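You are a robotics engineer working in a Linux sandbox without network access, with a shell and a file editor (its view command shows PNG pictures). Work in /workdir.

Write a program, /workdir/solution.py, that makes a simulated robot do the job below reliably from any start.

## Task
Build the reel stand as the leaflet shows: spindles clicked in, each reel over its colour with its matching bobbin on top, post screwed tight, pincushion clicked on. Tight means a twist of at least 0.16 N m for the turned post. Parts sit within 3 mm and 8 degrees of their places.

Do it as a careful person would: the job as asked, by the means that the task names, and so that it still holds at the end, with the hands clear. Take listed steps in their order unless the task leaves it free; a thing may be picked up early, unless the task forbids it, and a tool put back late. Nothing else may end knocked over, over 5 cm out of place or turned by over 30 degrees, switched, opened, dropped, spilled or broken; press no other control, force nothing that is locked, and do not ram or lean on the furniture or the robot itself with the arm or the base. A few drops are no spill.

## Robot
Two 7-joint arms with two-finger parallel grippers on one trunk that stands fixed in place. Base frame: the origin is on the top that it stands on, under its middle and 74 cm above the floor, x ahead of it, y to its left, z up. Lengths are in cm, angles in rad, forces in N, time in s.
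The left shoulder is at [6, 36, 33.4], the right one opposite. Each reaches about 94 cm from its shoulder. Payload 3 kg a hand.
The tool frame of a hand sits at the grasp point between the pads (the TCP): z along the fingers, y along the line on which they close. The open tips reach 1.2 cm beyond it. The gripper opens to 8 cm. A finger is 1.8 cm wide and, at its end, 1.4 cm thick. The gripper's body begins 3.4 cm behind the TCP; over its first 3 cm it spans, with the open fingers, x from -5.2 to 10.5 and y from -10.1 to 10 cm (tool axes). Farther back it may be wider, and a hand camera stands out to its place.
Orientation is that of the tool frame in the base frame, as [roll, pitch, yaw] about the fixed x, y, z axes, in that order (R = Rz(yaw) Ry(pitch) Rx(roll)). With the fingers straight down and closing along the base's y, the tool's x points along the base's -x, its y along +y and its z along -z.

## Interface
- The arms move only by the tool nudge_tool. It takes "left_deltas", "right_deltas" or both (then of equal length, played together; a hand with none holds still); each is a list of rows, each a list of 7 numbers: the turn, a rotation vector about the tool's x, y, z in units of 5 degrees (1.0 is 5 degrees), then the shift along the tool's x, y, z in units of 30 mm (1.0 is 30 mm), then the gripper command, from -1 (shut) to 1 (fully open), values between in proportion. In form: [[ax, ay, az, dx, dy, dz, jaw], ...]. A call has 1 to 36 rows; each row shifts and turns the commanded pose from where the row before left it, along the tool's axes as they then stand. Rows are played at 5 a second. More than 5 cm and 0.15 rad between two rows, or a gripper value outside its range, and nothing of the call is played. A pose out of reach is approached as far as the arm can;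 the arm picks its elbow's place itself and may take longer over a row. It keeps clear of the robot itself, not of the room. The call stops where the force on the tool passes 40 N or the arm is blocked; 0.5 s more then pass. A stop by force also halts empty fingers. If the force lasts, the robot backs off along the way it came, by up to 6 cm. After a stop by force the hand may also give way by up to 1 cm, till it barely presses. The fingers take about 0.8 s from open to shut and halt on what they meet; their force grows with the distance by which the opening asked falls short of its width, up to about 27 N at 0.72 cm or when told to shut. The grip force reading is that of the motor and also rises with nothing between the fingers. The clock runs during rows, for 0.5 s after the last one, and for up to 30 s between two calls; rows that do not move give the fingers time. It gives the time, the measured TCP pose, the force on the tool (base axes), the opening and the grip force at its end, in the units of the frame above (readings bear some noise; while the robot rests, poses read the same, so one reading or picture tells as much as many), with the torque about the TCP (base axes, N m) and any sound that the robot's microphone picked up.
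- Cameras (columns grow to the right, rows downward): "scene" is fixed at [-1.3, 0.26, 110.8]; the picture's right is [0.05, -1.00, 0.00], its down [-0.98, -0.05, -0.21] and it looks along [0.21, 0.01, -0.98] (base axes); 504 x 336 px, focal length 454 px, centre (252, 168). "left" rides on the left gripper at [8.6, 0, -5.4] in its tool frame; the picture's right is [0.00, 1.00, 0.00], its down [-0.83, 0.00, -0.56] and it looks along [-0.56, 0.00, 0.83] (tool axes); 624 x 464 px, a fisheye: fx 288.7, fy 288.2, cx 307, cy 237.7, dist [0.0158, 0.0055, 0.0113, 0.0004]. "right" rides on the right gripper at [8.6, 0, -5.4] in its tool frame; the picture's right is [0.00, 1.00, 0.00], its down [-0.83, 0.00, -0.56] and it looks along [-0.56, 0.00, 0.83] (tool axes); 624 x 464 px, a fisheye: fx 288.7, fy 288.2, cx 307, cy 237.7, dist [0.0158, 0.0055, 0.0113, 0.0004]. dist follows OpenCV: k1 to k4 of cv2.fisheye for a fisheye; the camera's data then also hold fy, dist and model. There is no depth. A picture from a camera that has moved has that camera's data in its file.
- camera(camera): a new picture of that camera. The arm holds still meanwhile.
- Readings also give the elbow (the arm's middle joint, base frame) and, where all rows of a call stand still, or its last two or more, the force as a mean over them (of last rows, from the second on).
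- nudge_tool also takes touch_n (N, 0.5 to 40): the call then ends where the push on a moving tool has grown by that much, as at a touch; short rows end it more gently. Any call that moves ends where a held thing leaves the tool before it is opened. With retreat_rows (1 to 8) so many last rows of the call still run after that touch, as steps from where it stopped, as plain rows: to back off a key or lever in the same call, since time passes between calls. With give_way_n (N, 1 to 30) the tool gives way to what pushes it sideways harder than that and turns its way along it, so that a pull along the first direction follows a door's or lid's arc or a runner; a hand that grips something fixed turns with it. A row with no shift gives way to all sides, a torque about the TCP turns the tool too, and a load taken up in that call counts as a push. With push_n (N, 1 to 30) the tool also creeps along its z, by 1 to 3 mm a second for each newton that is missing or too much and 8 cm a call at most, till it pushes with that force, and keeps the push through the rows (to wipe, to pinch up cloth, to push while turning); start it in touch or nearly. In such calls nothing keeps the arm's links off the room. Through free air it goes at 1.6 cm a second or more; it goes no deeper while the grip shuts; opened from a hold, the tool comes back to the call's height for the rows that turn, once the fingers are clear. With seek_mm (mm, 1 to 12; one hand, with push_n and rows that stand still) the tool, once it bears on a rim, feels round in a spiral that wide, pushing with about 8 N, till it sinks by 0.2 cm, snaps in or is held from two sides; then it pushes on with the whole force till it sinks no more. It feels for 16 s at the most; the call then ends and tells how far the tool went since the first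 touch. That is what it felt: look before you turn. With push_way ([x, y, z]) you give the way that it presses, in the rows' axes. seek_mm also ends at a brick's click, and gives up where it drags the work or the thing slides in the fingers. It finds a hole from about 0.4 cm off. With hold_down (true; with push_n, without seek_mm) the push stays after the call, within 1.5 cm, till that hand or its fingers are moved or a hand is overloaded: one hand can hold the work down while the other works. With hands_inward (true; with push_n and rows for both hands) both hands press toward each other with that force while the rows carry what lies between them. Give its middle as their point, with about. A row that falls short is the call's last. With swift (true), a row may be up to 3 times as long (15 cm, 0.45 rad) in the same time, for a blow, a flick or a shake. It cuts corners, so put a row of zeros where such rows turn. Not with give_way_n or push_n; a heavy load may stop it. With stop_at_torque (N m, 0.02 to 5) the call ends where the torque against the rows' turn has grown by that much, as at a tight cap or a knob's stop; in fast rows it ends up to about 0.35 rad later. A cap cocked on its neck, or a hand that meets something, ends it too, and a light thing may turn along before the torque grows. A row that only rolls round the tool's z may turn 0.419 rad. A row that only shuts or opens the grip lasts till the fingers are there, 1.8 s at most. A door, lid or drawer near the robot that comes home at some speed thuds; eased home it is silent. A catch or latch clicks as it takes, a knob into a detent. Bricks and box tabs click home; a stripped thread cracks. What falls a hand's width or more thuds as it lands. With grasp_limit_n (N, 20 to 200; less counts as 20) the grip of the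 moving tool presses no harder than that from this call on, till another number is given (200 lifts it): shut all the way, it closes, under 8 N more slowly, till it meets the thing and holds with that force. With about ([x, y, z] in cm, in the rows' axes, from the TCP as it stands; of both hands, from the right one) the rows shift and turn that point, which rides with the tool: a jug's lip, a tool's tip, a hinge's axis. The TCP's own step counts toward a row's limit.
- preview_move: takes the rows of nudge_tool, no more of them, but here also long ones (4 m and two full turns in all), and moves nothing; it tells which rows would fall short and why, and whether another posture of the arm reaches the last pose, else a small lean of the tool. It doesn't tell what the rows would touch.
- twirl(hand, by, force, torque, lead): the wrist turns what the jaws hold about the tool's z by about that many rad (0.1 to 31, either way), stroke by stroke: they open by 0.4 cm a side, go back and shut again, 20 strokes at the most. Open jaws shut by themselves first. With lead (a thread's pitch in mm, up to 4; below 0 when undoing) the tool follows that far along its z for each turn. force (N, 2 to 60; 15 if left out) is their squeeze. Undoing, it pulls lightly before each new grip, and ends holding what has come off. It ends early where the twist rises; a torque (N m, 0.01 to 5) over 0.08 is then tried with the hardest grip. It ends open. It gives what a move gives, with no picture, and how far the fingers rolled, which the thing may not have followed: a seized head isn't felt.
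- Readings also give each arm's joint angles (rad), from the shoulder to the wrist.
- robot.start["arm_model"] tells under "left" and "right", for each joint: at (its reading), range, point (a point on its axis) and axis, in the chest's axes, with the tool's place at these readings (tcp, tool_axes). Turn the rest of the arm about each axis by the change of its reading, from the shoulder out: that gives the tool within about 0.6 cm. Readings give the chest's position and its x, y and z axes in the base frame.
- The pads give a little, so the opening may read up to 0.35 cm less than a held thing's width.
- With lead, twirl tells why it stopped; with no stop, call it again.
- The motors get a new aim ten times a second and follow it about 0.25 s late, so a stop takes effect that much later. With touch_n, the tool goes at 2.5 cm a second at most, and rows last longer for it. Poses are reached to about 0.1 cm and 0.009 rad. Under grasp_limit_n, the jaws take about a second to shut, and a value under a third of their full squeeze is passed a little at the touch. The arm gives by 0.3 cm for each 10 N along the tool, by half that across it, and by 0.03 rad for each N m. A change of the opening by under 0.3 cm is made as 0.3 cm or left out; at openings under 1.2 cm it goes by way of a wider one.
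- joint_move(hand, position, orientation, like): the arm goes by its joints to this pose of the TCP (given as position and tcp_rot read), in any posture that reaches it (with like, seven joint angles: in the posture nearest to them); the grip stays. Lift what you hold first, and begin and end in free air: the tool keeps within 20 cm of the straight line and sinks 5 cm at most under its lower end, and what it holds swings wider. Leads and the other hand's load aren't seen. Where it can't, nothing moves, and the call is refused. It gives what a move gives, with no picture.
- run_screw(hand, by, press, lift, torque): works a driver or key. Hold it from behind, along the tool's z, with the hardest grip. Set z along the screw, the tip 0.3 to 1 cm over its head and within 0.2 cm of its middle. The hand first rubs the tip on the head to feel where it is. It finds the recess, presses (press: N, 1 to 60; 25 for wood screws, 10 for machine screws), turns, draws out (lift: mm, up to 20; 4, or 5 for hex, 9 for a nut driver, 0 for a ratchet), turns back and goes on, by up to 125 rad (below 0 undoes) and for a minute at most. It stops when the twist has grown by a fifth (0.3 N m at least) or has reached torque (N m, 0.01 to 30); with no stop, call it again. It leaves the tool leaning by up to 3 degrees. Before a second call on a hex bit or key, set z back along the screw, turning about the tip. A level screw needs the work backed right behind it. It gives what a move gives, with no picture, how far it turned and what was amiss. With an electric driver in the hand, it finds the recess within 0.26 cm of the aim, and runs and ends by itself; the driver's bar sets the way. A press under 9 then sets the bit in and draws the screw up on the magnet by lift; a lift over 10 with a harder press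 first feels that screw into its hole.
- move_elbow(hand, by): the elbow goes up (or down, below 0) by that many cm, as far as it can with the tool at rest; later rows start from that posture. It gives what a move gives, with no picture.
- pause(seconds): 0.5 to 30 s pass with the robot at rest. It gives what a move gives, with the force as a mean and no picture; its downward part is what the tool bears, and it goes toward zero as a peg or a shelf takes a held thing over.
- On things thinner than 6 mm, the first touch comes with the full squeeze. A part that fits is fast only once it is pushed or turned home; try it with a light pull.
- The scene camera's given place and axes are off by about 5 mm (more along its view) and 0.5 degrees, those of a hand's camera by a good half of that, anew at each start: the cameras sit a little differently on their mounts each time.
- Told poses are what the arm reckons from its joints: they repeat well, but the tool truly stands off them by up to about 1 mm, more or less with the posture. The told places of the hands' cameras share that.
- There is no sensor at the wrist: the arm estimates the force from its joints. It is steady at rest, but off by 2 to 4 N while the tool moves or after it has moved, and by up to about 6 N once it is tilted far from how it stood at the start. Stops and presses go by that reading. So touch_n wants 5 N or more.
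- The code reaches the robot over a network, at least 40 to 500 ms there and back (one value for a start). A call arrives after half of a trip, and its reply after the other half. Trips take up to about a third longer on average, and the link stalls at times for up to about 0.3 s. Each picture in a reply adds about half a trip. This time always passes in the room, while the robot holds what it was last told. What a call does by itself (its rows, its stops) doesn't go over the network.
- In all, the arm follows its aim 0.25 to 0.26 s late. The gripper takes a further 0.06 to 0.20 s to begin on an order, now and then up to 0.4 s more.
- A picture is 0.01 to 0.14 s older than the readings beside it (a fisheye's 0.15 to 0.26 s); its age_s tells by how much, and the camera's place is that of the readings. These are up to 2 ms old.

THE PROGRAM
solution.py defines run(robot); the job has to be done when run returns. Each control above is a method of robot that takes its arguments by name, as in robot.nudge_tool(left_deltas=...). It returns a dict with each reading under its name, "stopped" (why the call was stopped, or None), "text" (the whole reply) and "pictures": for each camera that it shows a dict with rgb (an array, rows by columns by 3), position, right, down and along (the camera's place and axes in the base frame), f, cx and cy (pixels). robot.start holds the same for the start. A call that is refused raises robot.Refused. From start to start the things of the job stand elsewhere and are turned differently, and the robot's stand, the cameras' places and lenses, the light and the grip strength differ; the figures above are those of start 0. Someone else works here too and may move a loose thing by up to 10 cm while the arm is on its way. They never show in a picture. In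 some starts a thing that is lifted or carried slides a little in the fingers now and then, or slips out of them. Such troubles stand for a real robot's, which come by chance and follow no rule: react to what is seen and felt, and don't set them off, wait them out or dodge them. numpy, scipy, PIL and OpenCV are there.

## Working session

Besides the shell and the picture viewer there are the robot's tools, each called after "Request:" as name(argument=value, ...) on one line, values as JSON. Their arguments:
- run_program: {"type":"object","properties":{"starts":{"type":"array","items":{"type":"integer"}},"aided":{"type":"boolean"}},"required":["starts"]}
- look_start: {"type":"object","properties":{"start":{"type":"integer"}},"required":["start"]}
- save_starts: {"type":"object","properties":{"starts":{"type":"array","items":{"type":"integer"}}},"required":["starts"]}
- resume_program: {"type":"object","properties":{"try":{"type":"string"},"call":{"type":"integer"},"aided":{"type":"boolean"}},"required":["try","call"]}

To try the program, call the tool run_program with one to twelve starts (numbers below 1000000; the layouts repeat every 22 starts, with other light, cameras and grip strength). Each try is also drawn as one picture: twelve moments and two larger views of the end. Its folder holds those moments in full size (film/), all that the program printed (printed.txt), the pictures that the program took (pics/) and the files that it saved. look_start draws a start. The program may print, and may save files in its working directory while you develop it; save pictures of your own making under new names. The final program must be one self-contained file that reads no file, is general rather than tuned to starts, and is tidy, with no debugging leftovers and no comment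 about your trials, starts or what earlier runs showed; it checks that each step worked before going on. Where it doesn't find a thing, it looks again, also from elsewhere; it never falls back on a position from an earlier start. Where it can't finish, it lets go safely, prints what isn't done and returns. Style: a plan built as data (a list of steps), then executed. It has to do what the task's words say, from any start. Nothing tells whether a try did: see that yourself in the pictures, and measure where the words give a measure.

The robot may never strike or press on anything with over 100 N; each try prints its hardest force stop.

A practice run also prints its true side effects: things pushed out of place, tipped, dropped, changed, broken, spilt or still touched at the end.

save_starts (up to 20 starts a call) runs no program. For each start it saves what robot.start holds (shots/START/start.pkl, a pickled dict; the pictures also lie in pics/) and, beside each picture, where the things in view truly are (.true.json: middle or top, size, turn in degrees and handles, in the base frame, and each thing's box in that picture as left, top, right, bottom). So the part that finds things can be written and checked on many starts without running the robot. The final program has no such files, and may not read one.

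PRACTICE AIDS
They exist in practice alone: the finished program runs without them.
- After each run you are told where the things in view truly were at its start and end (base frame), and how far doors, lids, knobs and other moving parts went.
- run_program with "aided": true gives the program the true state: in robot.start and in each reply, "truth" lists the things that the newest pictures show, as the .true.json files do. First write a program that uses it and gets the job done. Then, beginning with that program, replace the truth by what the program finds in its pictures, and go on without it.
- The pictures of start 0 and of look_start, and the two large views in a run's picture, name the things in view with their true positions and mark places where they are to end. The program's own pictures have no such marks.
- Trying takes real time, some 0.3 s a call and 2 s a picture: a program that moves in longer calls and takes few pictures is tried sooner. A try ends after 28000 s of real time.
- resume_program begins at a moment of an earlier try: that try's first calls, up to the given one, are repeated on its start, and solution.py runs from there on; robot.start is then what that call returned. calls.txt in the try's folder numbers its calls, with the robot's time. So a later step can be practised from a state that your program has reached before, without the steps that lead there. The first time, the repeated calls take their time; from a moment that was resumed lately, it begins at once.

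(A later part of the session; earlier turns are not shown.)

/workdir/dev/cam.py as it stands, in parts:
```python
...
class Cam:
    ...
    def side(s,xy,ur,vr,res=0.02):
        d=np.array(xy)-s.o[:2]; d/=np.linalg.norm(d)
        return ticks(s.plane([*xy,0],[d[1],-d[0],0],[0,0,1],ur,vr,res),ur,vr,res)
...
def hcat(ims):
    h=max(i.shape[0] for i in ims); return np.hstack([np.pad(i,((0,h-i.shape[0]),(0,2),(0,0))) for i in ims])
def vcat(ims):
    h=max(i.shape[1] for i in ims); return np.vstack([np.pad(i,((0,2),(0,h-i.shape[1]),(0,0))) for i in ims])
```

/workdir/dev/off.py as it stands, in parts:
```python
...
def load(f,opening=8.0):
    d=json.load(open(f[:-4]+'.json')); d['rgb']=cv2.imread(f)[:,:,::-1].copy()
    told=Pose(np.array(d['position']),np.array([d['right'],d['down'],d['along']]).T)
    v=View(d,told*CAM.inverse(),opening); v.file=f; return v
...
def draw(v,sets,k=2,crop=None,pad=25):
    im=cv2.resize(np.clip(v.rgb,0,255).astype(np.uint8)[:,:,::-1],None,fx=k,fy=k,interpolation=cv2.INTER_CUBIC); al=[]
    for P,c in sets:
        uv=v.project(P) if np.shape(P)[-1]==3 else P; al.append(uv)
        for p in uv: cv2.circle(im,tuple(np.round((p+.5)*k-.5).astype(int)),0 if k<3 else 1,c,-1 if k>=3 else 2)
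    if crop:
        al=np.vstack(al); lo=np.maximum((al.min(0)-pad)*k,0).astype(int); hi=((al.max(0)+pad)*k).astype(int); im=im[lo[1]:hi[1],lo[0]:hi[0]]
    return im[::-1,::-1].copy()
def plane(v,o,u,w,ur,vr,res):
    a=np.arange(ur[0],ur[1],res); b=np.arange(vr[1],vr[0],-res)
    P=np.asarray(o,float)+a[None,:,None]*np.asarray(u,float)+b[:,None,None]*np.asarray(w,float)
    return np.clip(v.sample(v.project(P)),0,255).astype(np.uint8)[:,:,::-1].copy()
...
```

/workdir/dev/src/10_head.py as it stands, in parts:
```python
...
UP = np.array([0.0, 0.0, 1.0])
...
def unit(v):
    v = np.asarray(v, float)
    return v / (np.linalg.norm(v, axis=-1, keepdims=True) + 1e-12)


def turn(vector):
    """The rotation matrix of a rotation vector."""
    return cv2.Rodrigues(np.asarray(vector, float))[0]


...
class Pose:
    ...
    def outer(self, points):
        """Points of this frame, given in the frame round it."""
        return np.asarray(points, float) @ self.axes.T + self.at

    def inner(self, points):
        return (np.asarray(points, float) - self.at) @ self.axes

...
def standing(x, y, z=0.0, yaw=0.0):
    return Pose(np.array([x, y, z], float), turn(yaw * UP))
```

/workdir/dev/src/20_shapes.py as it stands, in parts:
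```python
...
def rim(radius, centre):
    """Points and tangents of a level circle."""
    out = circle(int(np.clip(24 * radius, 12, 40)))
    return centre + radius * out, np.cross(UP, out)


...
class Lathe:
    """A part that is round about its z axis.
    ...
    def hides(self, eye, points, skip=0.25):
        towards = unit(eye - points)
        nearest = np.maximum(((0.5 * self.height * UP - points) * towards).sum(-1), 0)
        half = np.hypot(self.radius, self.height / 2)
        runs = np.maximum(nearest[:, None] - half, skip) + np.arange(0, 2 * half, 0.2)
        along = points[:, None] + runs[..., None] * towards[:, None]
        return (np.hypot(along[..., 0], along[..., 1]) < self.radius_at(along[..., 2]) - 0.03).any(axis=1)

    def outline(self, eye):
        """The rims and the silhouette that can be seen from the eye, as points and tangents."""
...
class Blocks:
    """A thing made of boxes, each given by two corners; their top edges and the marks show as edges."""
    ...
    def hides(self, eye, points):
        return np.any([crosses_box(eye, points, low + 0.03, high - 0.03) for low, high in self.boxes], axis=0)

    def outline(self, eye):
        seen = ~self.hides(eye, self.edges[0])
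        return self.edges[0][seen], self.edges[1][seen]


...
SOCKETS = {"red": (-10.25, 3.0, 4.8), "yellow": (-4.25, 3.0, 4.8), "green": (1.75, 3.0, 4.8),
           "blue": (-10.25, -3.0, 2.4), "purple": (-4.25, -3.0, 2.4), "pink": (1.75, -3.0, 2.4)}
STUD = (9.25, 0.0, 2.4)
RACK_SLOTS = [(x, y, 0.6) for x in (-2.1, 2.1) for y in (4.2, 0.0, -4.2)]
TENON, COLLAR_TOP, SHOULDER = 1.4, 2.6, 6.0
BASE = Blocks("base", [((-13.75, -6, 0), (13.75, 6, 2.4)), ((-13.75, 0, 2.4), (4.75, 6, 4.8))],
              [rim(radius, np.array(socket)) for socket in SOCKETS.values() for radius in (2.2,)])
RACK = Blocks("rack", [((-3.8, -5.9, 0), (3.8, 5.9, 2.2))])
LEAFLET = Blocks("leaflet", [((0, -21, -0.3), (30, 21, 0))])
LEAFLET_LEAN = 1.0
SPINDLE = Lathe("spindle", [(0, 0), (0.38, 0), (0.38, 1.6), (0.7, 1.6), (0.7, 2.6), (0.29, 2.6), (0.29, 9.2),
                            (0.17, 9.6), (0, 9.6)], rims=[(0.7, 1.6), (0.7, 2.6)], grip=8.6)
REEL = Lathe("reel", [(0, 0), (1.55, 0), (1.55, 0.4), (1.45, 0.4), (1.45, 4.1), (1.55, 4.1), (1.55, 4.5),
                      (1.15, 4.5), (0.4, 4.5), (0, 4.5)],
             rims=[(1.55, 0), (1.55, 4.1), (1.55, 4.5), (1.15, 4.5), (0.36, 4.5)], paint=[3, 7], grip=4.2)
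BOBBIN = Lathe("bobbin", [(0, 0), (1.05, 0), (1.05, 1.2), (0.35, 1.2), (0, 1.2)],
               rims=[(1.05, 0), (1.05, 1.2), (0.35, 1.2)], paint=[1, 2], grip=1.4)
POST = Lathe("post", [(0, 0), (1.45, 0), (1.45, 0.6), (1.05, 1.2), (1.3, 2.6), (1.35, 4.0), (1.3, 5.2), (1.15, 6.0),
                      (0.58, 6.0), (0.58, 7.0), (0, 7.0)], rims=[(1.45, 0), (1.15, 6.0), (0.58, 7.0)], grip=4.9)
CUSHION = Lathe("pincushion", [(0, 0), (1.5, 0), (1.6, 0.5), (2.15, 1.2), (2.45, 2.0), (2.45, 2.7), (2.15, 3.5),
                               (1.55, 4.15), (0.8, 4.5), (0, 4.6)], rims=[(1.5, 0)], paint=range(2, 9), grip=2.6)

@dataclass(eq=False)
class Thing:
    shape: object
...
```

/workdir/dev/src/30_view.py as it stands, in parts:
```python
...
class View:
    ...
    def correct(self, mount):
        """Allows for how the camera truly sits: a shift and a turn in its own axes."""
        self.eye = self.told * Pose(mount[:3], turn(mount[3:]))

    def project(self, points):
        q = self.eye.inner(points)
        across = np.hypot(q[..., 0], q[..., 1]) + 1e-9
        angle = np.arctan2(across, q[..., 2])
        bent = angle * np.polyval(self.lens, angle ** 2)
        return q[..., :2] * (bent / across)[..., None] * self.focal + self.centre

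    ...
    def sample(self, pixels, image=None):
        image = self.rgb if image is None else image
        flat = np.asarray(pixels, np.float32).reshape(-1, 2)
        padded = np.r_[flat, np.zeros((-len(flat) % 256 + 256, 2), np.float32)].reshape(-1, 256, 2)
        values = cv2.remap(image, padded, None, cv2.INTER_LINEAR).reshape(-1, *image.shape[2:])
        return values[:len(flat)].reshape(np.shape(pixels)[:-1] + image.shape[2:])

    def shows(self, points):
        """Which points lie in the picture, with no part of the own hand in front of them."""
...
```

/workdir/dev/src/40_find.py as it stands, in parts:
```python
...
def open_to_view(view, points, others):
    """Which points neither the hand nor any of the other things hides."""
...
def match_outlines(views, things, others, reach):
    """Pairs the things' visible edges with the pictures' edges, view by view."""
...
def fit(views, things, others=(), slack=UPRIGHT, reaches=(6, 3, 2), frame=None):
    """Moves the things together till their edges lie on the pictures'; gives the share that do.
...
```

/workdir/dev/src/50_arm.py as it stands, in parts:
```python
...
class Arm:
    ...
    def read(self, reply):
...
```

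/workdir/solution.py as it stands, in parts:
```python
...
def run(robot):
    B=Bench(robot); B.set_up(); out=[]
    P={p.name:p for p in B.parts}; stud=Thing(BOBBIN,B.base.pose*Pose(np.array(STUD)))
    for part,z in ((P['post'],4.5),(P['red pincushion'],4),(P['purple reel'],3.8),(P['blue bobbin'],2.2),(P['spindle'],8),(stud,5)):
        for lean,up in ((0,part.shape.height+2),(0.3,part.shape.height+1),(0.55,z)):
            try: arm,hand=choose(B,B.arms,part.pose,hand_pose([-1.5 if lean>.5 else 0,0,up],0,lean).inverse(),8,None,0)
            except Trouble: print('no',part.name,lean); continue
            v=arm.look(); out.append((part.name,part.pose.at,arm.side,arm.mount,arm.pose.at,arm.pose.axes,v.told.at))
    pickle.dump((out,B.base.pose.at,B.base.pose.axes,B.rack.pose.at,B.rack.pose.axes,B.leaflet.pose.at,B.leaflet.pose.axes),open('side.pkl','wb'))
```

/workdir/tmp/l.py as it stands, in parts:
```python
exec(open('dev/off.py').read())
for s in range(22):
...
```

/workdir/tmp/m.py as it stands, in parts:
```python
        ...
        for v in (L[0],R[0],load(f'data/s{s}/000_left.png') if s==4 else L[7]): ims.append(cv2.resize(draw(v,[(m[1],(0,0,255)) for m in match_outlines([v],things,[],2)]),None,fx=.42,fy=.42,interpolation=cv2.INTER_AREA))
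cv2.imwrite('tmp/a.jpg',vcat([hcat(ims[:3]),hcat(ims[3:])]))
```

Request:
run_program(starts=[1], aided=true)

```text
start 1: the program ran to its end; ended at 193 s after 127 calls; force stops 0; side effects: none; picture: runs/014_start1/film.png
truly, at the start (base frame, cm): stepped base middle [22.0, -3.3, 2.4], turned -92.0 degrees; red reel middle [28.6, 24.0, 2.3], turned 164.0 degrees; yellow reel middle [12.5, 15.4, 2.3], turned -155.0 degrees; yellow bobbin middle [31.8, -35.9, 0.6], turned -148.0 degrees; green reel middle [22.4, 31.5, 2.3], turned -172.0 degrees; blue reel middle [37.0, 19.2, 2.3], turned -148.0 degrees; blue bobbin middle [32.7, -13.2, 0.6], turned -154.0 degrees; purple reel middle [35.4, 12.9, 2.3], turned -180.0 degrees; purple bobbin middle [28.1, -28.9, 0.6], turned -152.0 degrees; pink reel middle [17.8, 23.6, 2.3], turned 172.0 degrees; pink bobbin middle [37.6, -7.6, 0.6], turned 168.0 degrees; spindle middle [33.4, -18.1, 5.4], turned -179.0 degrees; spindle middle [33.5, -22.3, 5.4], turned -179.0 degrees; spindle middle [33.6, -26.5, 5.4], turned -179.0 degrees; spindle middle [37.6, -18.0, 5.4], turned -179.0 degrees; spindle middle [37.7, -22.2, 5.4], turned -179.0 degrees
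truly, at the end (base frame, cm): stepped base middle [22.0, -3.3, 2.4], turned -92.0 degrees; red reel middle [28.6, 24.0, 2.3], turned 164.0 degrees; red bobbin middle [14.8, -24.2, 0.6], turned 177.0 degrees; yellow reel middle [12.5, 15.4, 2.3], turned -155.0 degrees; yellow bobbin middle [31.8, -35.9, 0.6], turned -148.0 degrees; green reel middle [22.4, 31.5, 2.3], turned -172.0 degrees; green bobbin middle [11.1, -17.2, 0.6], turned 147.0 degrees; blue reel middle [37.0, 19.2, 2.3], turned -148.0 degrees; blue bobbin middle [32.7, -13.2, 0.6], turned -154.0 degrees; purple reel middle [35.4, 12.9, 2.3], turned -180.0 degrees; purple bobbin middle [28.1, -28.9, 0.6], turned -152.0 degrees; pink reel middle [17.8, 23.6, 2.3], turned 172.0 degrees; pink bobbin middle [37.6, -7.6, 0.6], turned 168.0 degrees; spindle middle [33.4, -18.1, 5.4], turned -179.0 degrees; spindle middle [33.5, -22.3, 5.4], turned -179.0 degrees; spindle middle [33.6, -26.5, 5.4], turned -179.0 degrees
 0.8242495496560697
post [22.364 12.98   0.   ] 0.5572433935271369
   [100.5] r [22.45 13.02  8.89] err [ 0.09  0.04 -0.11] f [ 0.3 -0.4 -0.1] tz -0.02 w 8.0   
chose right 2.09 clear 3.46 strain 0.0
   [104.5] r [22.42 12.95  8.04] err [ 0.06 -0.03  0.04] f [ 1.6 -2.6 -0.7] tz 0.08 w 8.0   
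chose right 2.09 clear 2.96 strain 0.0
   [111.6] r [22.48 14.5   4.5 ] err [-0.08  0.03 -0.  ] f [ 0.6 -1.2  0.3] tz -0.01 w 8.0   
chose right -1.7 clear 1.47 strain 0.75
   [121.2] r [ 38.94 -48.21  40.7 ] err [-0.07 -0.01  0.2 ] f [-1.9  1.5 -0.8] tz 0.03 w 8.0   
   [122.5] r [ 39.82 -51.97  42.16] err [-0.18  0.03  0.16] f [-1.   0.9 -1.2] tz 0.0 w 8.0   
   [125.8] l [40.29 30.19  6.58] err [-0.01 -0.12 -0.02] f [-0.3  0.   1. ] tz -0.04 w 8.0   
chose left -0.92 clear 2.66 strain 0.26
   [130.8] l [40.25 30.33  5.55] err [-0.05  0.02 -0.05] f [ 0.   0.1 -0.3] tz 0.0 w 8.0   
chose left -1.83 clear 1.71 strain 0.16
   [134.8] l [40.75 31.75  4.02] err [ 0.06 -0.01  0.02] f [ 1.9  0.2 -1.7] tz -0.1 w 8.0   
chose left -1.83 clear 1.7 strain 0.0
   [141.1] l [39.99 52.04 41.99] err [-0.01  0.04 -0.01] f [ 0.4 -0.3 -0.2] tz 0.05 w 8.0   
   [146.3] r [35.42 13.07  6.59] err [-0.01  0.12  0.09] f [ 0.  -0.3 -1.1] tz 0.01 w 8.0   
chose right 1.83 clear 2.08 strain 0.05
   [150.7] r [35.48 12.96  5.51] err [0.05 0.01 0.01] f [ 0.2 -0.8 -1.4] tz 0.06 w 8.0   
chose right 1.7 clear 1.22 strain 0.0
   [155.4] r [35.02 11.51  3.77] err [-0.02  0.01 -0.03] f [-0.9 -1.8 -1. ] tz -0.14 w 8.0   
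chose right 1.31 clear 0.81 strain 0.0
no blue bobbin 0
no blue bobbin 0.3
no blue bobbin 0.55
   [162.5] r [ 37.74 -26.35  12.28] err [-0.04  0.04  0.08] f [ 0.3 -1.1 -1.2] tz 0.07 w 8.0   
chose right 2.12 clear 1.35 strain 0.38
   [166.3] r [ 37.78 -26.41  11.14] err [-0.   -0.02 -0.06] f [-1.2 -0.9  0.8] tz 0.0 w 8.0   
chose right 2.51 clear 1.27 strain 0.05
   [170.4] r [ 38.6  -27.59   8.6 ] err [0.03 0.08 0.  ] f [-2.1 -0.9 -1.7] tz -0.06 w 8.0   
chose right 2.12 clear 1.91 strain 0.0
   [177.1] r [ 39.93 -52.04  42.  ] err [-0.07 -0.04  0.  ] f [-1.2 -0.4 -0.9] tz 0.02 w 8.0   
   [182.8] l [ 21.51 -12.41   5.56] err [-0.29  0.09 -0.04] f [ 0.7 -0.8  0.3] tz -0.15 w 8.0   
chose left -1.99 clear 2.0 strain 0.0
   [187.3] l [ 21.91 -12.51   4.66] err [ 0.11 -0.01  0.06] f [-0.1 -0.1 -0.9] tz 0.0 w 8.0   
chose left -1.6 clear 0.84 strain 0.0
   [192.0] l [ 22.64 -11.34   7.36] err [-0.11 -0.01 -0.04] f [ 0.3 -1.1 -0.8] tz 0.12 w 8.0   
chose left -2.25 clear 1.44 strain 0.0
```

```bash
cd /workdir; mkdir -p data/r014; cp runs/014_start1/pics/* runs/014_start1/side.pkl data/r014/; cat > tmp/v.py <<'E'
exec(open('dev/off.py').read())
out,ba,bx,ra,rx,la,lx=pickle.load(open('data/r014/side.pkl','rb'))
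fs=sorted(glob.glob('data/r014/*left.png')+glob.glob('data/r014/*right.png'))[-len(out):]
V=[]
for f,o in zip(fs,out):
    v=load(f); assert np.allclose(v.told.at,o[6],atol=.01); v.correct(o[3]); V.append(v)
SH={'post':POST,'red pincushion':CUSHION,'purple reel':REEL,'spindle':SPINDLE,'bobbin':BOBBIN}
if __name__=='__main__':
  ims=[]
  for k in range(0,len(V),3):
    name,at=out[k][:2]; t=Thing(SH[name],Pose(at))
    if name!='bobbin': print(name,fit(V[k:k+3],[t],reaches=(4,2,2)),t.pose.at-at)
    v=V[k+2]; u=unit(np.cross(t.pose.at-v.eye.at,UP)); print(v.eye.at-t.pose.at)
    im=plane(v,t.pose.at,u,UP,(-3,3),(-1,10),0.0125)
    if name!='bobbin':
      P=t.shape.profile
      for a,b in zip(P,P[1:]): cv2.line(im,(int((a[0]+3)*80),int((10-a[1])*80)),(int((b[0]+3)*80),int((10-b[1])*80)),(255,0,0),1)
    for z in range(10): cv2.line(im,(0,(10-z)*80),(20,(10-z)*80),(0,0,0),1); cv2.putText(im,str(z),(22,(10-z)*80+4),0,.5,(0,0,0))
    for x in range(1,6): cv2.line(im,(x*80,860),(x*80,880),(0,0,0),1)
    ims.append(im[:, 0:480] if name in('red pincushion',) else im[:,60:420] if name in ('post','purple reel') else im[:,130:350])
  cv2.imwrite('tmp/a.jpg',hcat(ims))
E
python3 tmp/v.py
```

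```text
post 0.21410168707370758 [ 0.044 -0.128  0.   ]
[ 1.669 12.18   4.87 ]
red pincushion 0.40898406505584717 [0.006 0.139 0.   ]
[ 3.213 11.16   4.144]
purple reel 0.8302896022796631 [-0.011  0.002  0.   ]
[ -3.164 -11.608   4.117]
spindle 0.7819194197654724 [0.005 0.088 0.   ]
[  6.347 -10.356   8.35 ]
[7.412 9.121 5.104]
```

View /workdir/tmp/a.jpg

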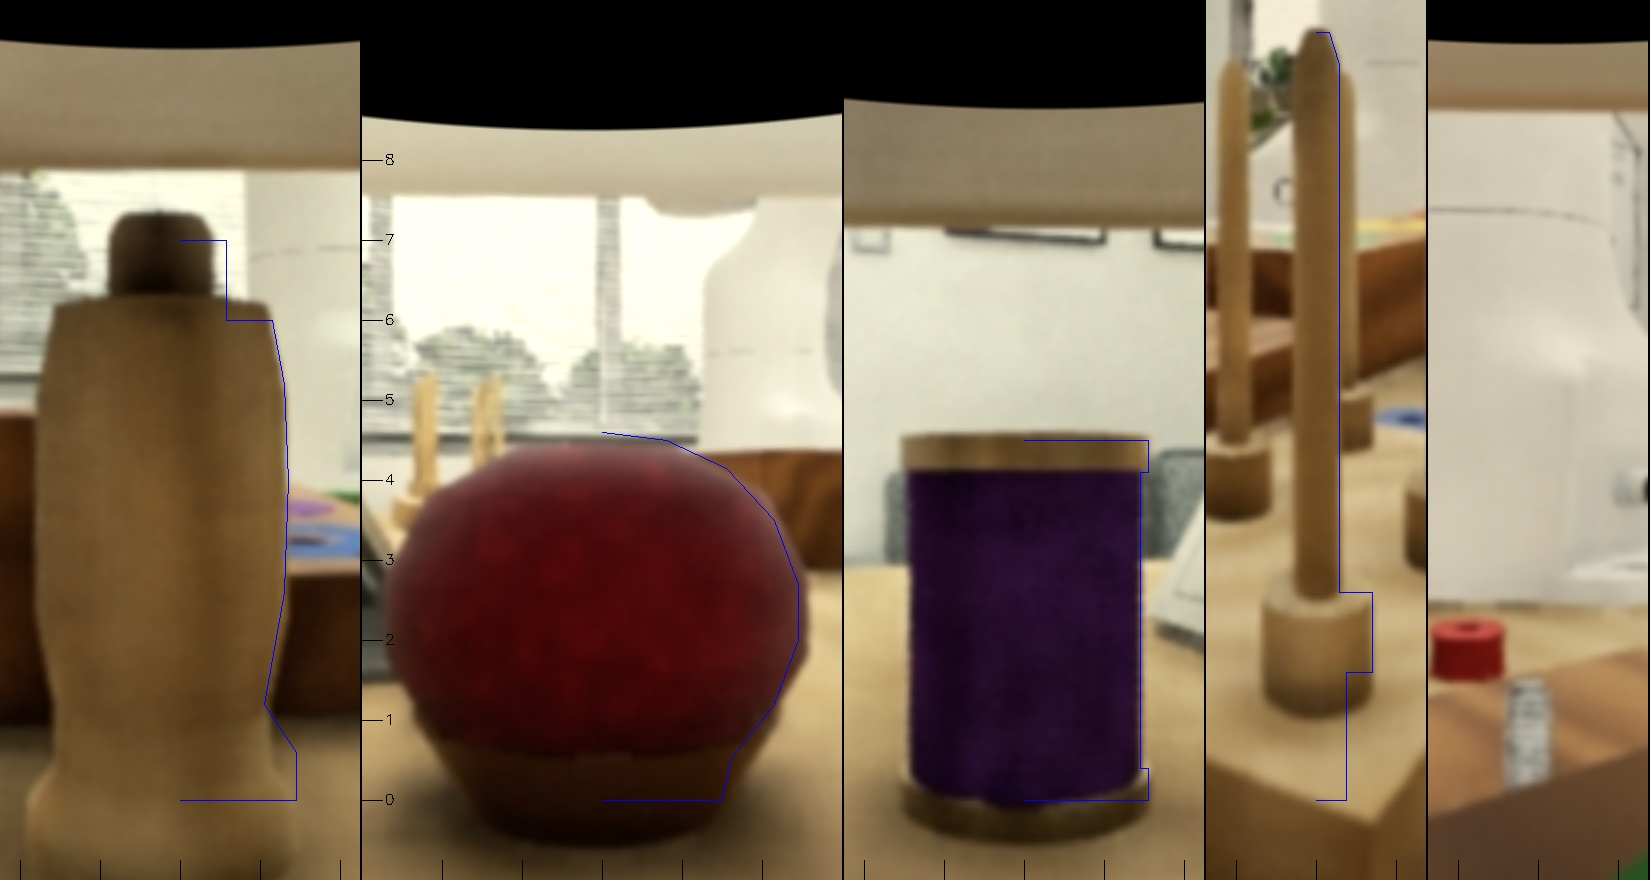

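```bash
cd /workdir; cat > tmp/w.py <<'E'
__name__='x'; exec(open('tmp/v.py').read())
from scipy.optimize import minimize
def score(views,t):
    tot=[]
    for v in views:
        P,T=t.shape.outline(t.pose.inner(v.eye.at)); P=t.pose.outer(P); ok=v.shows(P); P,T=P[ok],T[ok]
        px=v.project(P); al=unit(v.project(P+.01*T)-px); n=np.c_[al[:,1],-al[:,0]]
        g=np.linalg.norm(v.sample(px+.7*n)-v.sample(px-.7*n),axis=1); tot.append(np.sqrt(g).mean())
    return np.mean(tot)
def opt(views,mk,p0,at,steps=(.12,.06,.03,.015)):
    x=np.r_[at[:2],p0]; f=lambda x:score(views,Thing(mk(x[2:]),standing(x[0],x[1])))
    best=f(x)
    for st in steps:
        for _ in range(6):
            ch=False
            for i in range(len(x)):
                for d in (st,-st,2*st,-2*st):
                    y=x.copy(); y[i]+=d; s=f(y)
                    if s>best: best,x,ch=s,y,True
            if not ch: break
    print(best,x[:2]-at[:2],x[2:].round(2)); return Thing(mk(x[2:]),standing(x[0],x[1]))
def post(p): return Lathe('post',[(0,0),(p[0],0),(p[0],p[1]),(p[2],p[3]),(p[4],2.4),(p[5],4.6),(p[6],p[7]),(p[8],p[7]),(p[8],p[9]-.25),(p[10],p[9]),(0,p[9])],rims=[(p[0],0),(p[6],p[7]),(p[10],p[9])])
def cush(p): return Lathe('c',[(0,0),(p[0],0),(p[1],p[2]),(p[3],1.7),(p[4],2.4),(p[5],3.1),(p[6],3.7),(1.2,p[7]),(0,p[8])],rims=[(p[0],0),(p[1],p[2])])
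a=opt(V[:3],post,[1.6,.5,1.35,1.0,1.55,1.5,1.28,6.0,.62,7.05,.45],out[0][1]+[.2,.1,0])
b=opt(V[3:6],cush,[1.7,2.3,1.2,2.5,2.6,2.45,1.95,4.25,4.45],out[3][1]+[0,.1,0])
ims=[draw(v,[(np.vstack([m[1] for m in match_outlines([v],[t],[],2)]),(255,255,0))],k=3,crop=True,pad=12) for t,vs in ((a,V[:3]),(b,V[3:6])) for v in vs]
cv2.imwrite('tmp/a.jpg',hcat(ims))
E
python3 tmp/w.py
```

```text
4.0061607 [0.165 0.435] [1.38 0.29 1.26 1.48 1.48 1.5  1.26 6.09 0.62 7.35 0.84]
5.7036567 [ 0.045 -0.15 ] [1.6  2.24 1.14 2.56 2.64 2.5  2.16 4.33 4.78]
```

View /workdir/tmp/a.jpg

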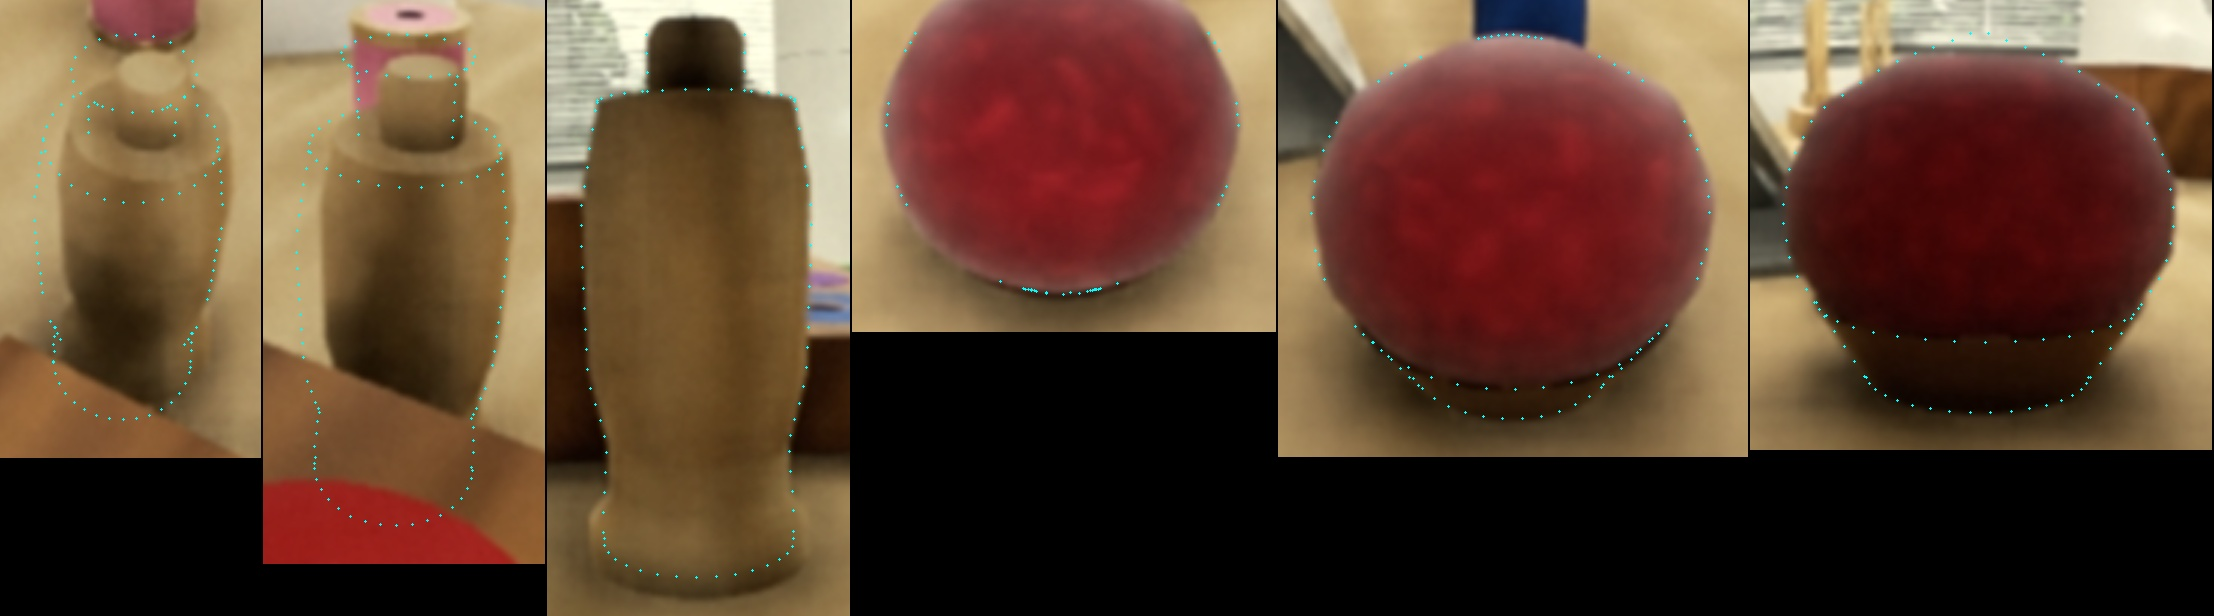

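```bash
cd /workdir; python3 - <<'E'
s=open('tmp/w.py').read()
s=s[:s.index('a=opt(')].replace("ok=v.shows(P)","ok=open_to_view(v,P,[base])").replace("def score","base=Thing(BASE,Pose(ba,bx))\ndef score")
s+='''
p0=np.array([1.55,.5,1.3,1.1,1.48,1.45,1.22,6.0,.6,7.0,.45]); sh=post(p0)
G=[(score(V[:3],Thing(sh,standing(out[0][1][0]+dx,out[0][1][1]+dy))),dx,dy) for dx in np.arange(-.2,.7,.06) for dy in np.arange(-.3,1.1,.06)]
print(max(G)); _,dx,dy=max(G)
a=opt(V[:3],post,p0,out[0][1]+[dx,dy,0],steps=(.04,.02))
def cush(p): return Lathe('c',[(0,0),(p[0],0),(p[1],p[2]),(p[3],1.7),(p[4],2.4),(p[5],3.1),(p[6],3.7),(1.3,p[7]),(.6,p[8]),(0,p[8]+.04)],rims=[(p[0],0),(p[1],p[2])])
b=opt(V[3:6],cush,[1.6,2.24,1.14,2.55,2.62,2.48,2.05,4.25,4.45],out[3][1]+[.045,-.15,0],steps=(.04,.02))
ims=[draw(v,[(np.vstack([m[1] for m in match_outlines([v],[t],[base],2)]),(255,255,0))],k=2,crop=True,pad=12) for t,vs in ((a,V[:3]),(b,V[4:6])) for v in vs]
for t,v in ((a,V[2]),(b,V[5])):
    u=unit(np.cross(t.pose.at-v.eye.at,UP)); im=plane(v,t.pose.at,u,UP,(-3,3),(-1,7.5),0.0125); P=t.shape.profile
    for c,d in zip(P,P[1:]): cv2.line(im,(int((c[0]+3)*80),int((7.5-c[1])*80)),(int((d[0]+3)*80),int((7.5-d[1])*80)),(255,0,0),1)
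    ims.append(im[:,90:390] if t is a else im)
cv2.imwrite('tmp/a.jpg',hcat(ims))
# stud by triangulation: score a small lathe
def stud(p): return Lathe('s',[(0,0),(p[0],0),(p[0],p[1]-.1),(p[0]-.08,p[1]),(0,p[1])],rims=[(p[0]-.08,p[1])])
vs=V[-3:]; b2=replace(base); print(fit(vs,[b2],slack=(3,3,3,1e-4,1e-4,.3)))
best=max((score(vs,Thing(stud([r,h]),b2.pose*Pose(np.array([x,y,2.4])))),x,y,r,h) for x in np.arange(9,9.6,.05) for y in (-.1,-.05,0,.05,.1) for r in (.25,.3) for h in (1.1,1.2,1.3,1.4))
print(best)
'''
open('tmp/w.py','w').write(s)
E
python3 tmp/w.py
```

```text
(np.float32(4.510227), np.float64(0.39999999999999997), np.float64(1.0199999999999998))
5.5351424 [ 0.   -0.02] [1.53 0.58 1.18 1.06 1.36 1.41 1.22 6.04 0.6  7.02 0.49]
5.672835 [-0.02  0.12] [1.56 2.22 1.18 2.55 2.62 2.52 2.15 4.31 4.57]
0.648157000541687
(np.float32(5.055405), np.float64(9.500000000000007), 0, 0.25, 1.3)
```

View /workdir/tmp/a.jpg

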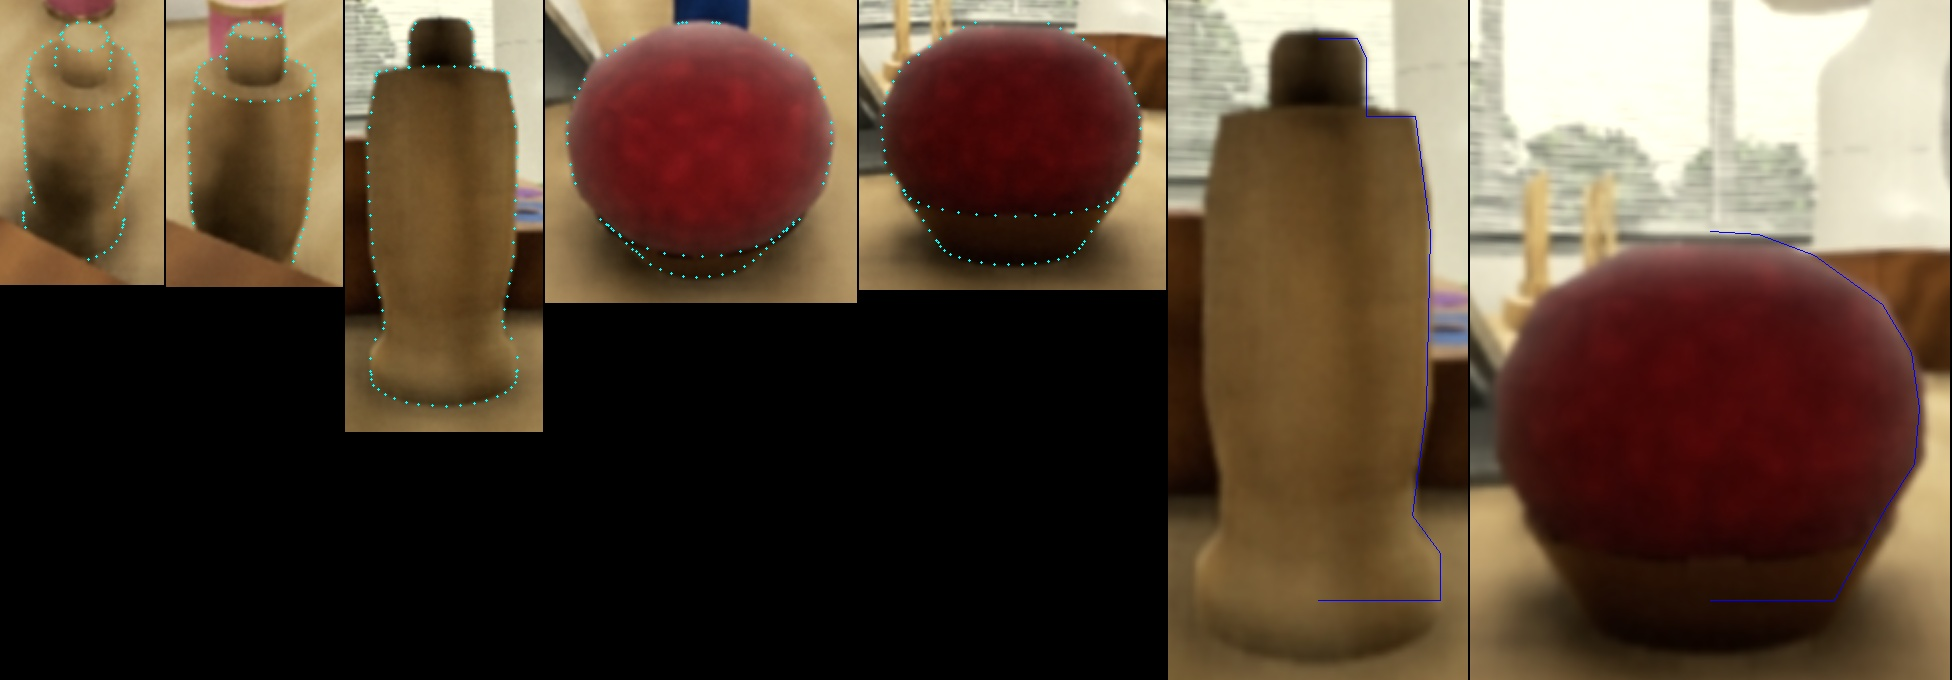

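```bash
cd /workdir; python3 - <<'E'
s=open('dev/src/20_shapes.py').read()
a=s.index('SPINDLE = Lathe'); b=s.index('REEL = Lathe')
s=s[:a]+'''SPINDLE = Lathe("spindle", [(0, 0), (0.3, 0), (0.38, 0.3), (0.38, 1.4), (0.7, 1.4), (0.7, 2.6), (0.3, 2.6), (0.3, 9.1),
                            (0.17, 9.6), (0, 9.6)], rims=[(0.7, 1.4), (0.7, 2.6), (0.17, 9.6)], grip=8.6)
'''+s[b:]
a=s.index('POST = Lathe'); b=s.index('@dataclass(eq=False)\nclass Thing')
s=s[:a]+'''POST = Lathe("post", [(0, 0), (1.52, 0), (1.52, 0.6), (1.2, 1.05), (1.22, 1.6), (1.4, 2.4), (1.4, 4.8), (1.22, 6.0),
                      (0.6, 6.0), (0.6, 6.75), (0.48, 7.0), (0, 7.0)],
             rims=[(1.52, 0), (1.22, 6.0), (0.48, 7.0)], grip=4.6)
CUSHION = Lathe("pincushion", [(0, 0), (1.55, 0), (2.22, 1.18), (2.52, 1.7), (2.62, 2.3), (2.48, 3.0), (2.05, 3.65),
                               (1.3, 4.2), (0.6, 4.42), (0, 4.48)],
                rims=[(1.55, 0), (2.22, 1.18)], paint=range(2, 9), grip=2.3)


'''+s[b:]
s=s.replace("RACK_SLOTS = [(x, y, 0.6)","RACK_SLOTS = [(x, y, 0.6)")
open('dev/src/20_shapes.py','w').write(s)
E
cat > tmp/w2.py <<'E'
__name__='x'; exec(open('tmp/v.py').read())
base=Thing(BASE,Pose(ba,bx))
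mounts={o[2]:o[3] for o in out}
A=[]
for side in ('left','right'):
    for f in sorted(glob.glob(f'data/r014/*{side}.png'))[1:8]:
        v=load(f); v.correct(mounts[side]); A.append(v)
DISCS=Blocks('d',[((0,0,0),(.1,.1,.1))],[rim(2.2,np.array(k)) for k in SOCKETS.values()]); DISCS.hides=BASE.hides
near=A[2:7]+A[9:14]; poses=[]
for v in near:
    d=Thing(DISCS,base.pose); q=fit([v],[d],slack=(3,3,3,1e-4,1e-4,.3),reaches=(3,2)); poses.append(d.pose)
def grad(v,P,T):
    ok=v.shows(P)
    if ok.sum()<2: return np.nan
    P,T=P[ok],T[ok]; px=v.project(P); al=unit(v.project(P+.01*T)-px); n=np.c_[al[:,1],-al[:,0]]
    return np.sqrt(np.linalg.norm(v.sample(px+.7*n)-v.sample(px-.7*n),axis=1)).mean()
def lathe_score(sh,at):
    r=[]
    for v,p in list(zip(near,poses)):
        t=p*Pose(np.array(at)); P,T=sh.outline(t.inner(v.eye.at)); P=t.outer(P); ok=~Thing(BASE,p).hides(v.eye.at,P); r.append(grad(v,P[ok],T[ok]@t.axes.T) if ok.sum()>2 else np.nan)
    return np.nanmean(r)
def stud(r,h): return Lathe('s',[(0,0),(r,0),(r,h-.1),(r-.08,h),(0,h)],rims=[(r-.08,h)])
print(sorted(((round(float(lathe_score(stud(r,h),(x,y,2.4))),2),round(x,2),y,r,h) for x in np.arange(9.1,9.8,.05) for y in (-.05,0,.05) for r in (.27,.3) for h in (1.1,1.2,1.3,1.4)))[-5:])
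def line(a,b,d):
    res=[]
    for off in np.arange(-.5,.51,.05):
        r=[]
        for v,p in zip(near,poses):
            P=np.linspace(a,b,20)+off*np.array(d); ok=~BASE.hides(p.inner(v.eye.at),P+[0,0,.05]); 
            if ok.sum()>3: r.append(grad(v,p.outer(P[ok]),np.tile(p.axes@unit(np.subtract(b,a)),(ok.sum(),1))))
        res.append((round(float(np.nanmean(r)),2),round(off,2)))
    print(a,b,d,sorted(res)[-3:])
line((13.75,-5,2.4),(13.75,5,2.4),(1,0,0)); line((-13.75,1,4.8),(-13.75,5,4.8),(1,0,0)); line((4.75,1,4.8),(4.75,5,4.8),(1,0,0))
line((-13,6,4.8),(4,6,4.8),(0,1,0)); line((-13,-6,2.4),(13,-6,2.4),(0,1,0)); line((-13,0,4.8),(4,0,4.8),(0,1,0))
for k in SOCKETS.values():
    res=[]
    for dx in np.arange(-.15,.16,.05):
      for dy in np.arange(-.1,.11,.05):
        res.append((round(float(np.nanmean([grad(v,p.outer(rim(.41,np.array(k)+[dx,dy,0])[0]),rim(.41,np.array(k))[1]@p.axes.T) for v,p in zip(near,poses)])),2),round(dx,2),round(dy,2)))
    print(k,max(res))
rack=Thing(RACK,Pose(ra,rx)); leaf=Thing(LEAFLET,Pose(la,lx)); sp=[Thing(SPINDLE,rack.pose*Pose(np.array(k))) for k in RACK_SLOTS]
ims=[cv2.resize(draw(v,[(m[1],(255,0,0)) for m in match_outlines([v],[rack,leaf]+sp,[base],2)],k=2),None,fx=.6,fy=.6,interpolation=cv2.INTER_AREA) for v in (V[5],V[9],V[10],A[1])]
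cv2.imwrite('tmp/a.jpg',vcat([hcat(ims[:2]),hcat(ims[2:])]))
E
python3 tmp/w2.py 2>&1 | grep -v -i warn
```

```text
[(7.26, np.float64(9.55), -0.05, 0.27, 1.4), (7.3, np.float64(9.5), 0, 0.27, 1.4), (7.35, np.float64(9.55), 0, 0.27, 1.3), (7.38, np.float64(9.6), 0, 0.27, 1.3), (7.43, np.float64(9.55), 0, 0.27, 1.4)]
(13.75, -5, 2.4) (13.75, 5, 2.4) (1, 0, 0) [(5.57, np.float64(-0.0)), (5.89, np.float64(-0.1)), (5.93, np.float64(-0.05))]
(-13.75, 1, 4.8) (-13.75, 5, 4.8) (1, 0, 0) [(4.89, np.float64(0.1)), (5.03, np.float64(-0.0)), (5.2, np.float64(0.05))]
(4.75, 1, 4.8) (4.75, 5, 4.8) (1, 0, 0) [(4.52, np.float64(0.5)), (4.53, np.float64(0.4)), (4.89, np.float64(0.45))]
(-13, 6, 4.8) (4, 6, 4.8) (0, 1, 0) [(4.83, np.float64(-0.1)), (4.85, np.float64(-0.0)), (5.1, np.float64(-0.05))]
(-13, -6, 2.4) (13, -6, 2.4) (0, 1, 0) [(4.5, np.float64(0.1)), (4.75, np.float64(-0.0)), (4.95, np.float64(0.05))]
(-13, 0, 4.8) (4, 0, 4.8) (0, 1, 0) [(6.46, np.float64(-0.05)), (7.02, np.float64(0.05)), (7.28, np.float64(-0.0))]
(-10.25, 3.0, 4.8) (9.5, np.float64(0.0), np.float64(0.0))
(-4.25, 3.0, 4.8) (9.65, np.float64(0.0), np.float64(0.0))
(1.75, 3.0, 4.8) (9.78, np.float64(0.0), np.float64(0.0))
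(-10.25, -3.0, 2.4) (8.66, np.float64(0.0), np.float64(0.0))
(-4.25, -3.0, 2.4) (8.8, np.float64(0.0), np.float64(0.0))
(1.75, -3.0, 2.4) (9.26, np.float64(0.0), np.float64(0.0))
```

View /workdir/tmp/a.jpg

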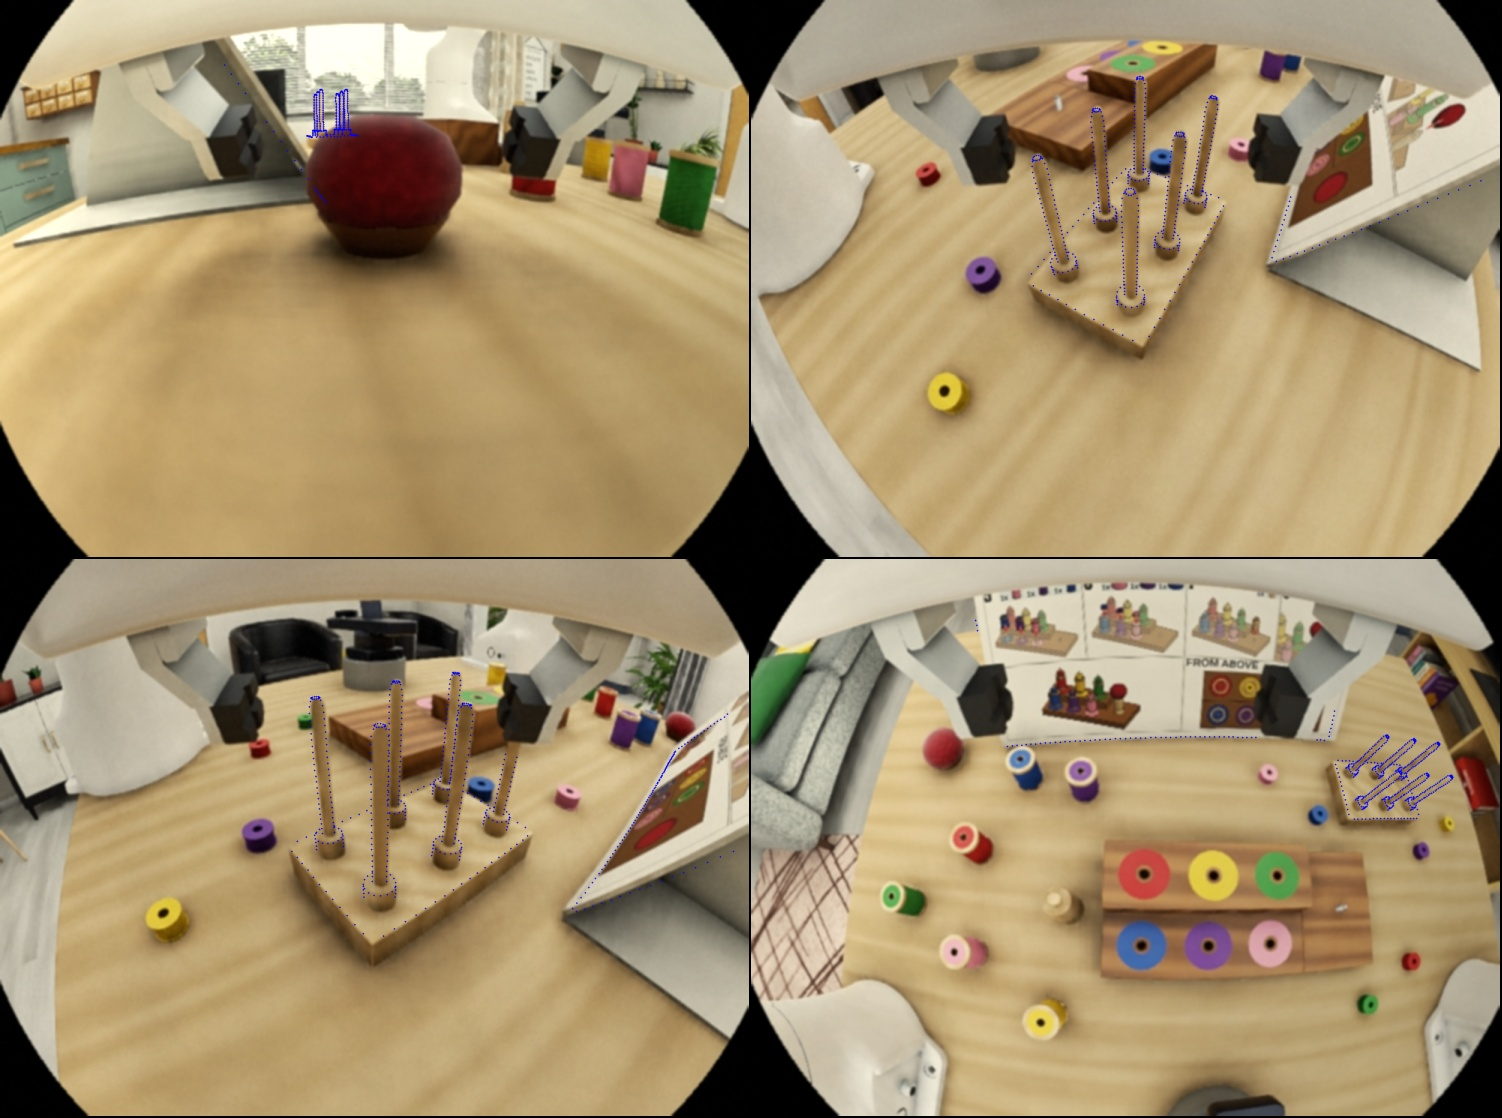

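```bash
cd /workdir; cat > tmp/w3.py <<'E'
__name__='x'; exec(open('tmp/v.py').read())
rack=Thing(RACK,Pose(ra,rx)); sp=[Thing(SPINDLE,rack.pose*Pose(np.array(k))) for k in RACK_SLOTS]
vs=V[9:12]; p0=sp[0].pose
print(fit(vs,sp,[],(3,3,3,1e-4,1e-4,.3),(4,2,2)),sp[0].pose.at)
rp=sp[0].pose*Pose(-np.array(RACK_SLOTS[0]))
def score(views,t,others):
    tot=[]
    for v in views:
        P,T=t.shape.outline(t.pose.inner(v.eye.at)); P=t.pose.outer(P); T=T@t.pose.axes.T; ok=open_to_view(v,P,others); P,T=P[ok],T[ok]
        px=v.project(P); al=unit(v.project(P+.01*T)-px); n=np.c_[al[:,1],-al[:,0]]
        tot.append(np.sqrt(np.linalg.norm(v.sample(px+.7*n)-v.sample(px-.7*n),axis=1)).mean())
    return np.mean(tot)
print(sorted((round(float(score(vs,Thing(Blocks('r',[((-a,-b,0),(a,b,h))]),rp),sp)),2),round(a,2),round(b,2),round(h,2)) for a in np.arange(3.5,4.0,.05) for b in np.arange(5.6,6.1,.05) for h in (1.9,2.0,2.1,2.2))[-4:])
def spin(r,c,lo,hi,top): return Lathe('s',[(0,lo),(c,lo),(c,hi),(r,hi),(r,top-.5),(.17,top),(0,top)],rims=[(c,lo),(c,hi),(.17,top)])
import itertools
print(sorted((round(float(np.mean([score(vs,Thing(spin(*p),s.pose),[o for o in sp if o is not s]) for s in sp[3:]])),3),p) for p in itertools.product((.28,.3),(.68,.7),(1.4,1.5),(2.5,2.6),(9.6,9.7)))[-4:])
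# leaflet
leaf=Pose(la,lx); flat=leaf*Pose(np.zeros(3),turn([0,1.0,0]))
print(sorted((round(float(score(vs+V[3:6],Thing(Blocks('l',[((0,-w,-.3),(30,w,0))]),flat*Pose(np.array([dx,dy,0]),turn([0,-l,0]))),[])),2),w,round(l,2),dx,dy) for w in (20.75,21,21.25) for l in np.arange(.85,1.15,.025) for dx in (-.3,0,.3) for dy in (-.25,0,.25))[-4:])
E
python3 tmp/w3.py
```

```text
0.8565289378166199 [ 33.384 -18.01    0.648]
[(6.57, np.float64(3.75), np.float64(5.95), 1.9), (6.57, np.float64(3.8), np.float64(6.05), 2.0), (6.63, np.float64(3.75), np.float64(6.0), 2.0), (6.76, np.float64(3.8), np.float64(6.0), 2.0)]
[(6.444, (0.28, 0.7, 1.4, 2.6, 9.6)), (6.448, (0.28, 0.68, 1.4, 2.6, 9.6)), (6.465, (0.3, 0.7, 1.4, 2.6, 9.6)), (6.468, (0.3, 0.68, 1.4, 2.6, 9.6))]
[(4.88, 21, np.float64(1.03), 0, 0.25), (4.9, 21, np.float64(1.05), 0, 0), (4.93, 20.75, np.float64(1.03), 0, 0), (4.94, 20.75, np.float64(1.05), 0, -0.25)]
```

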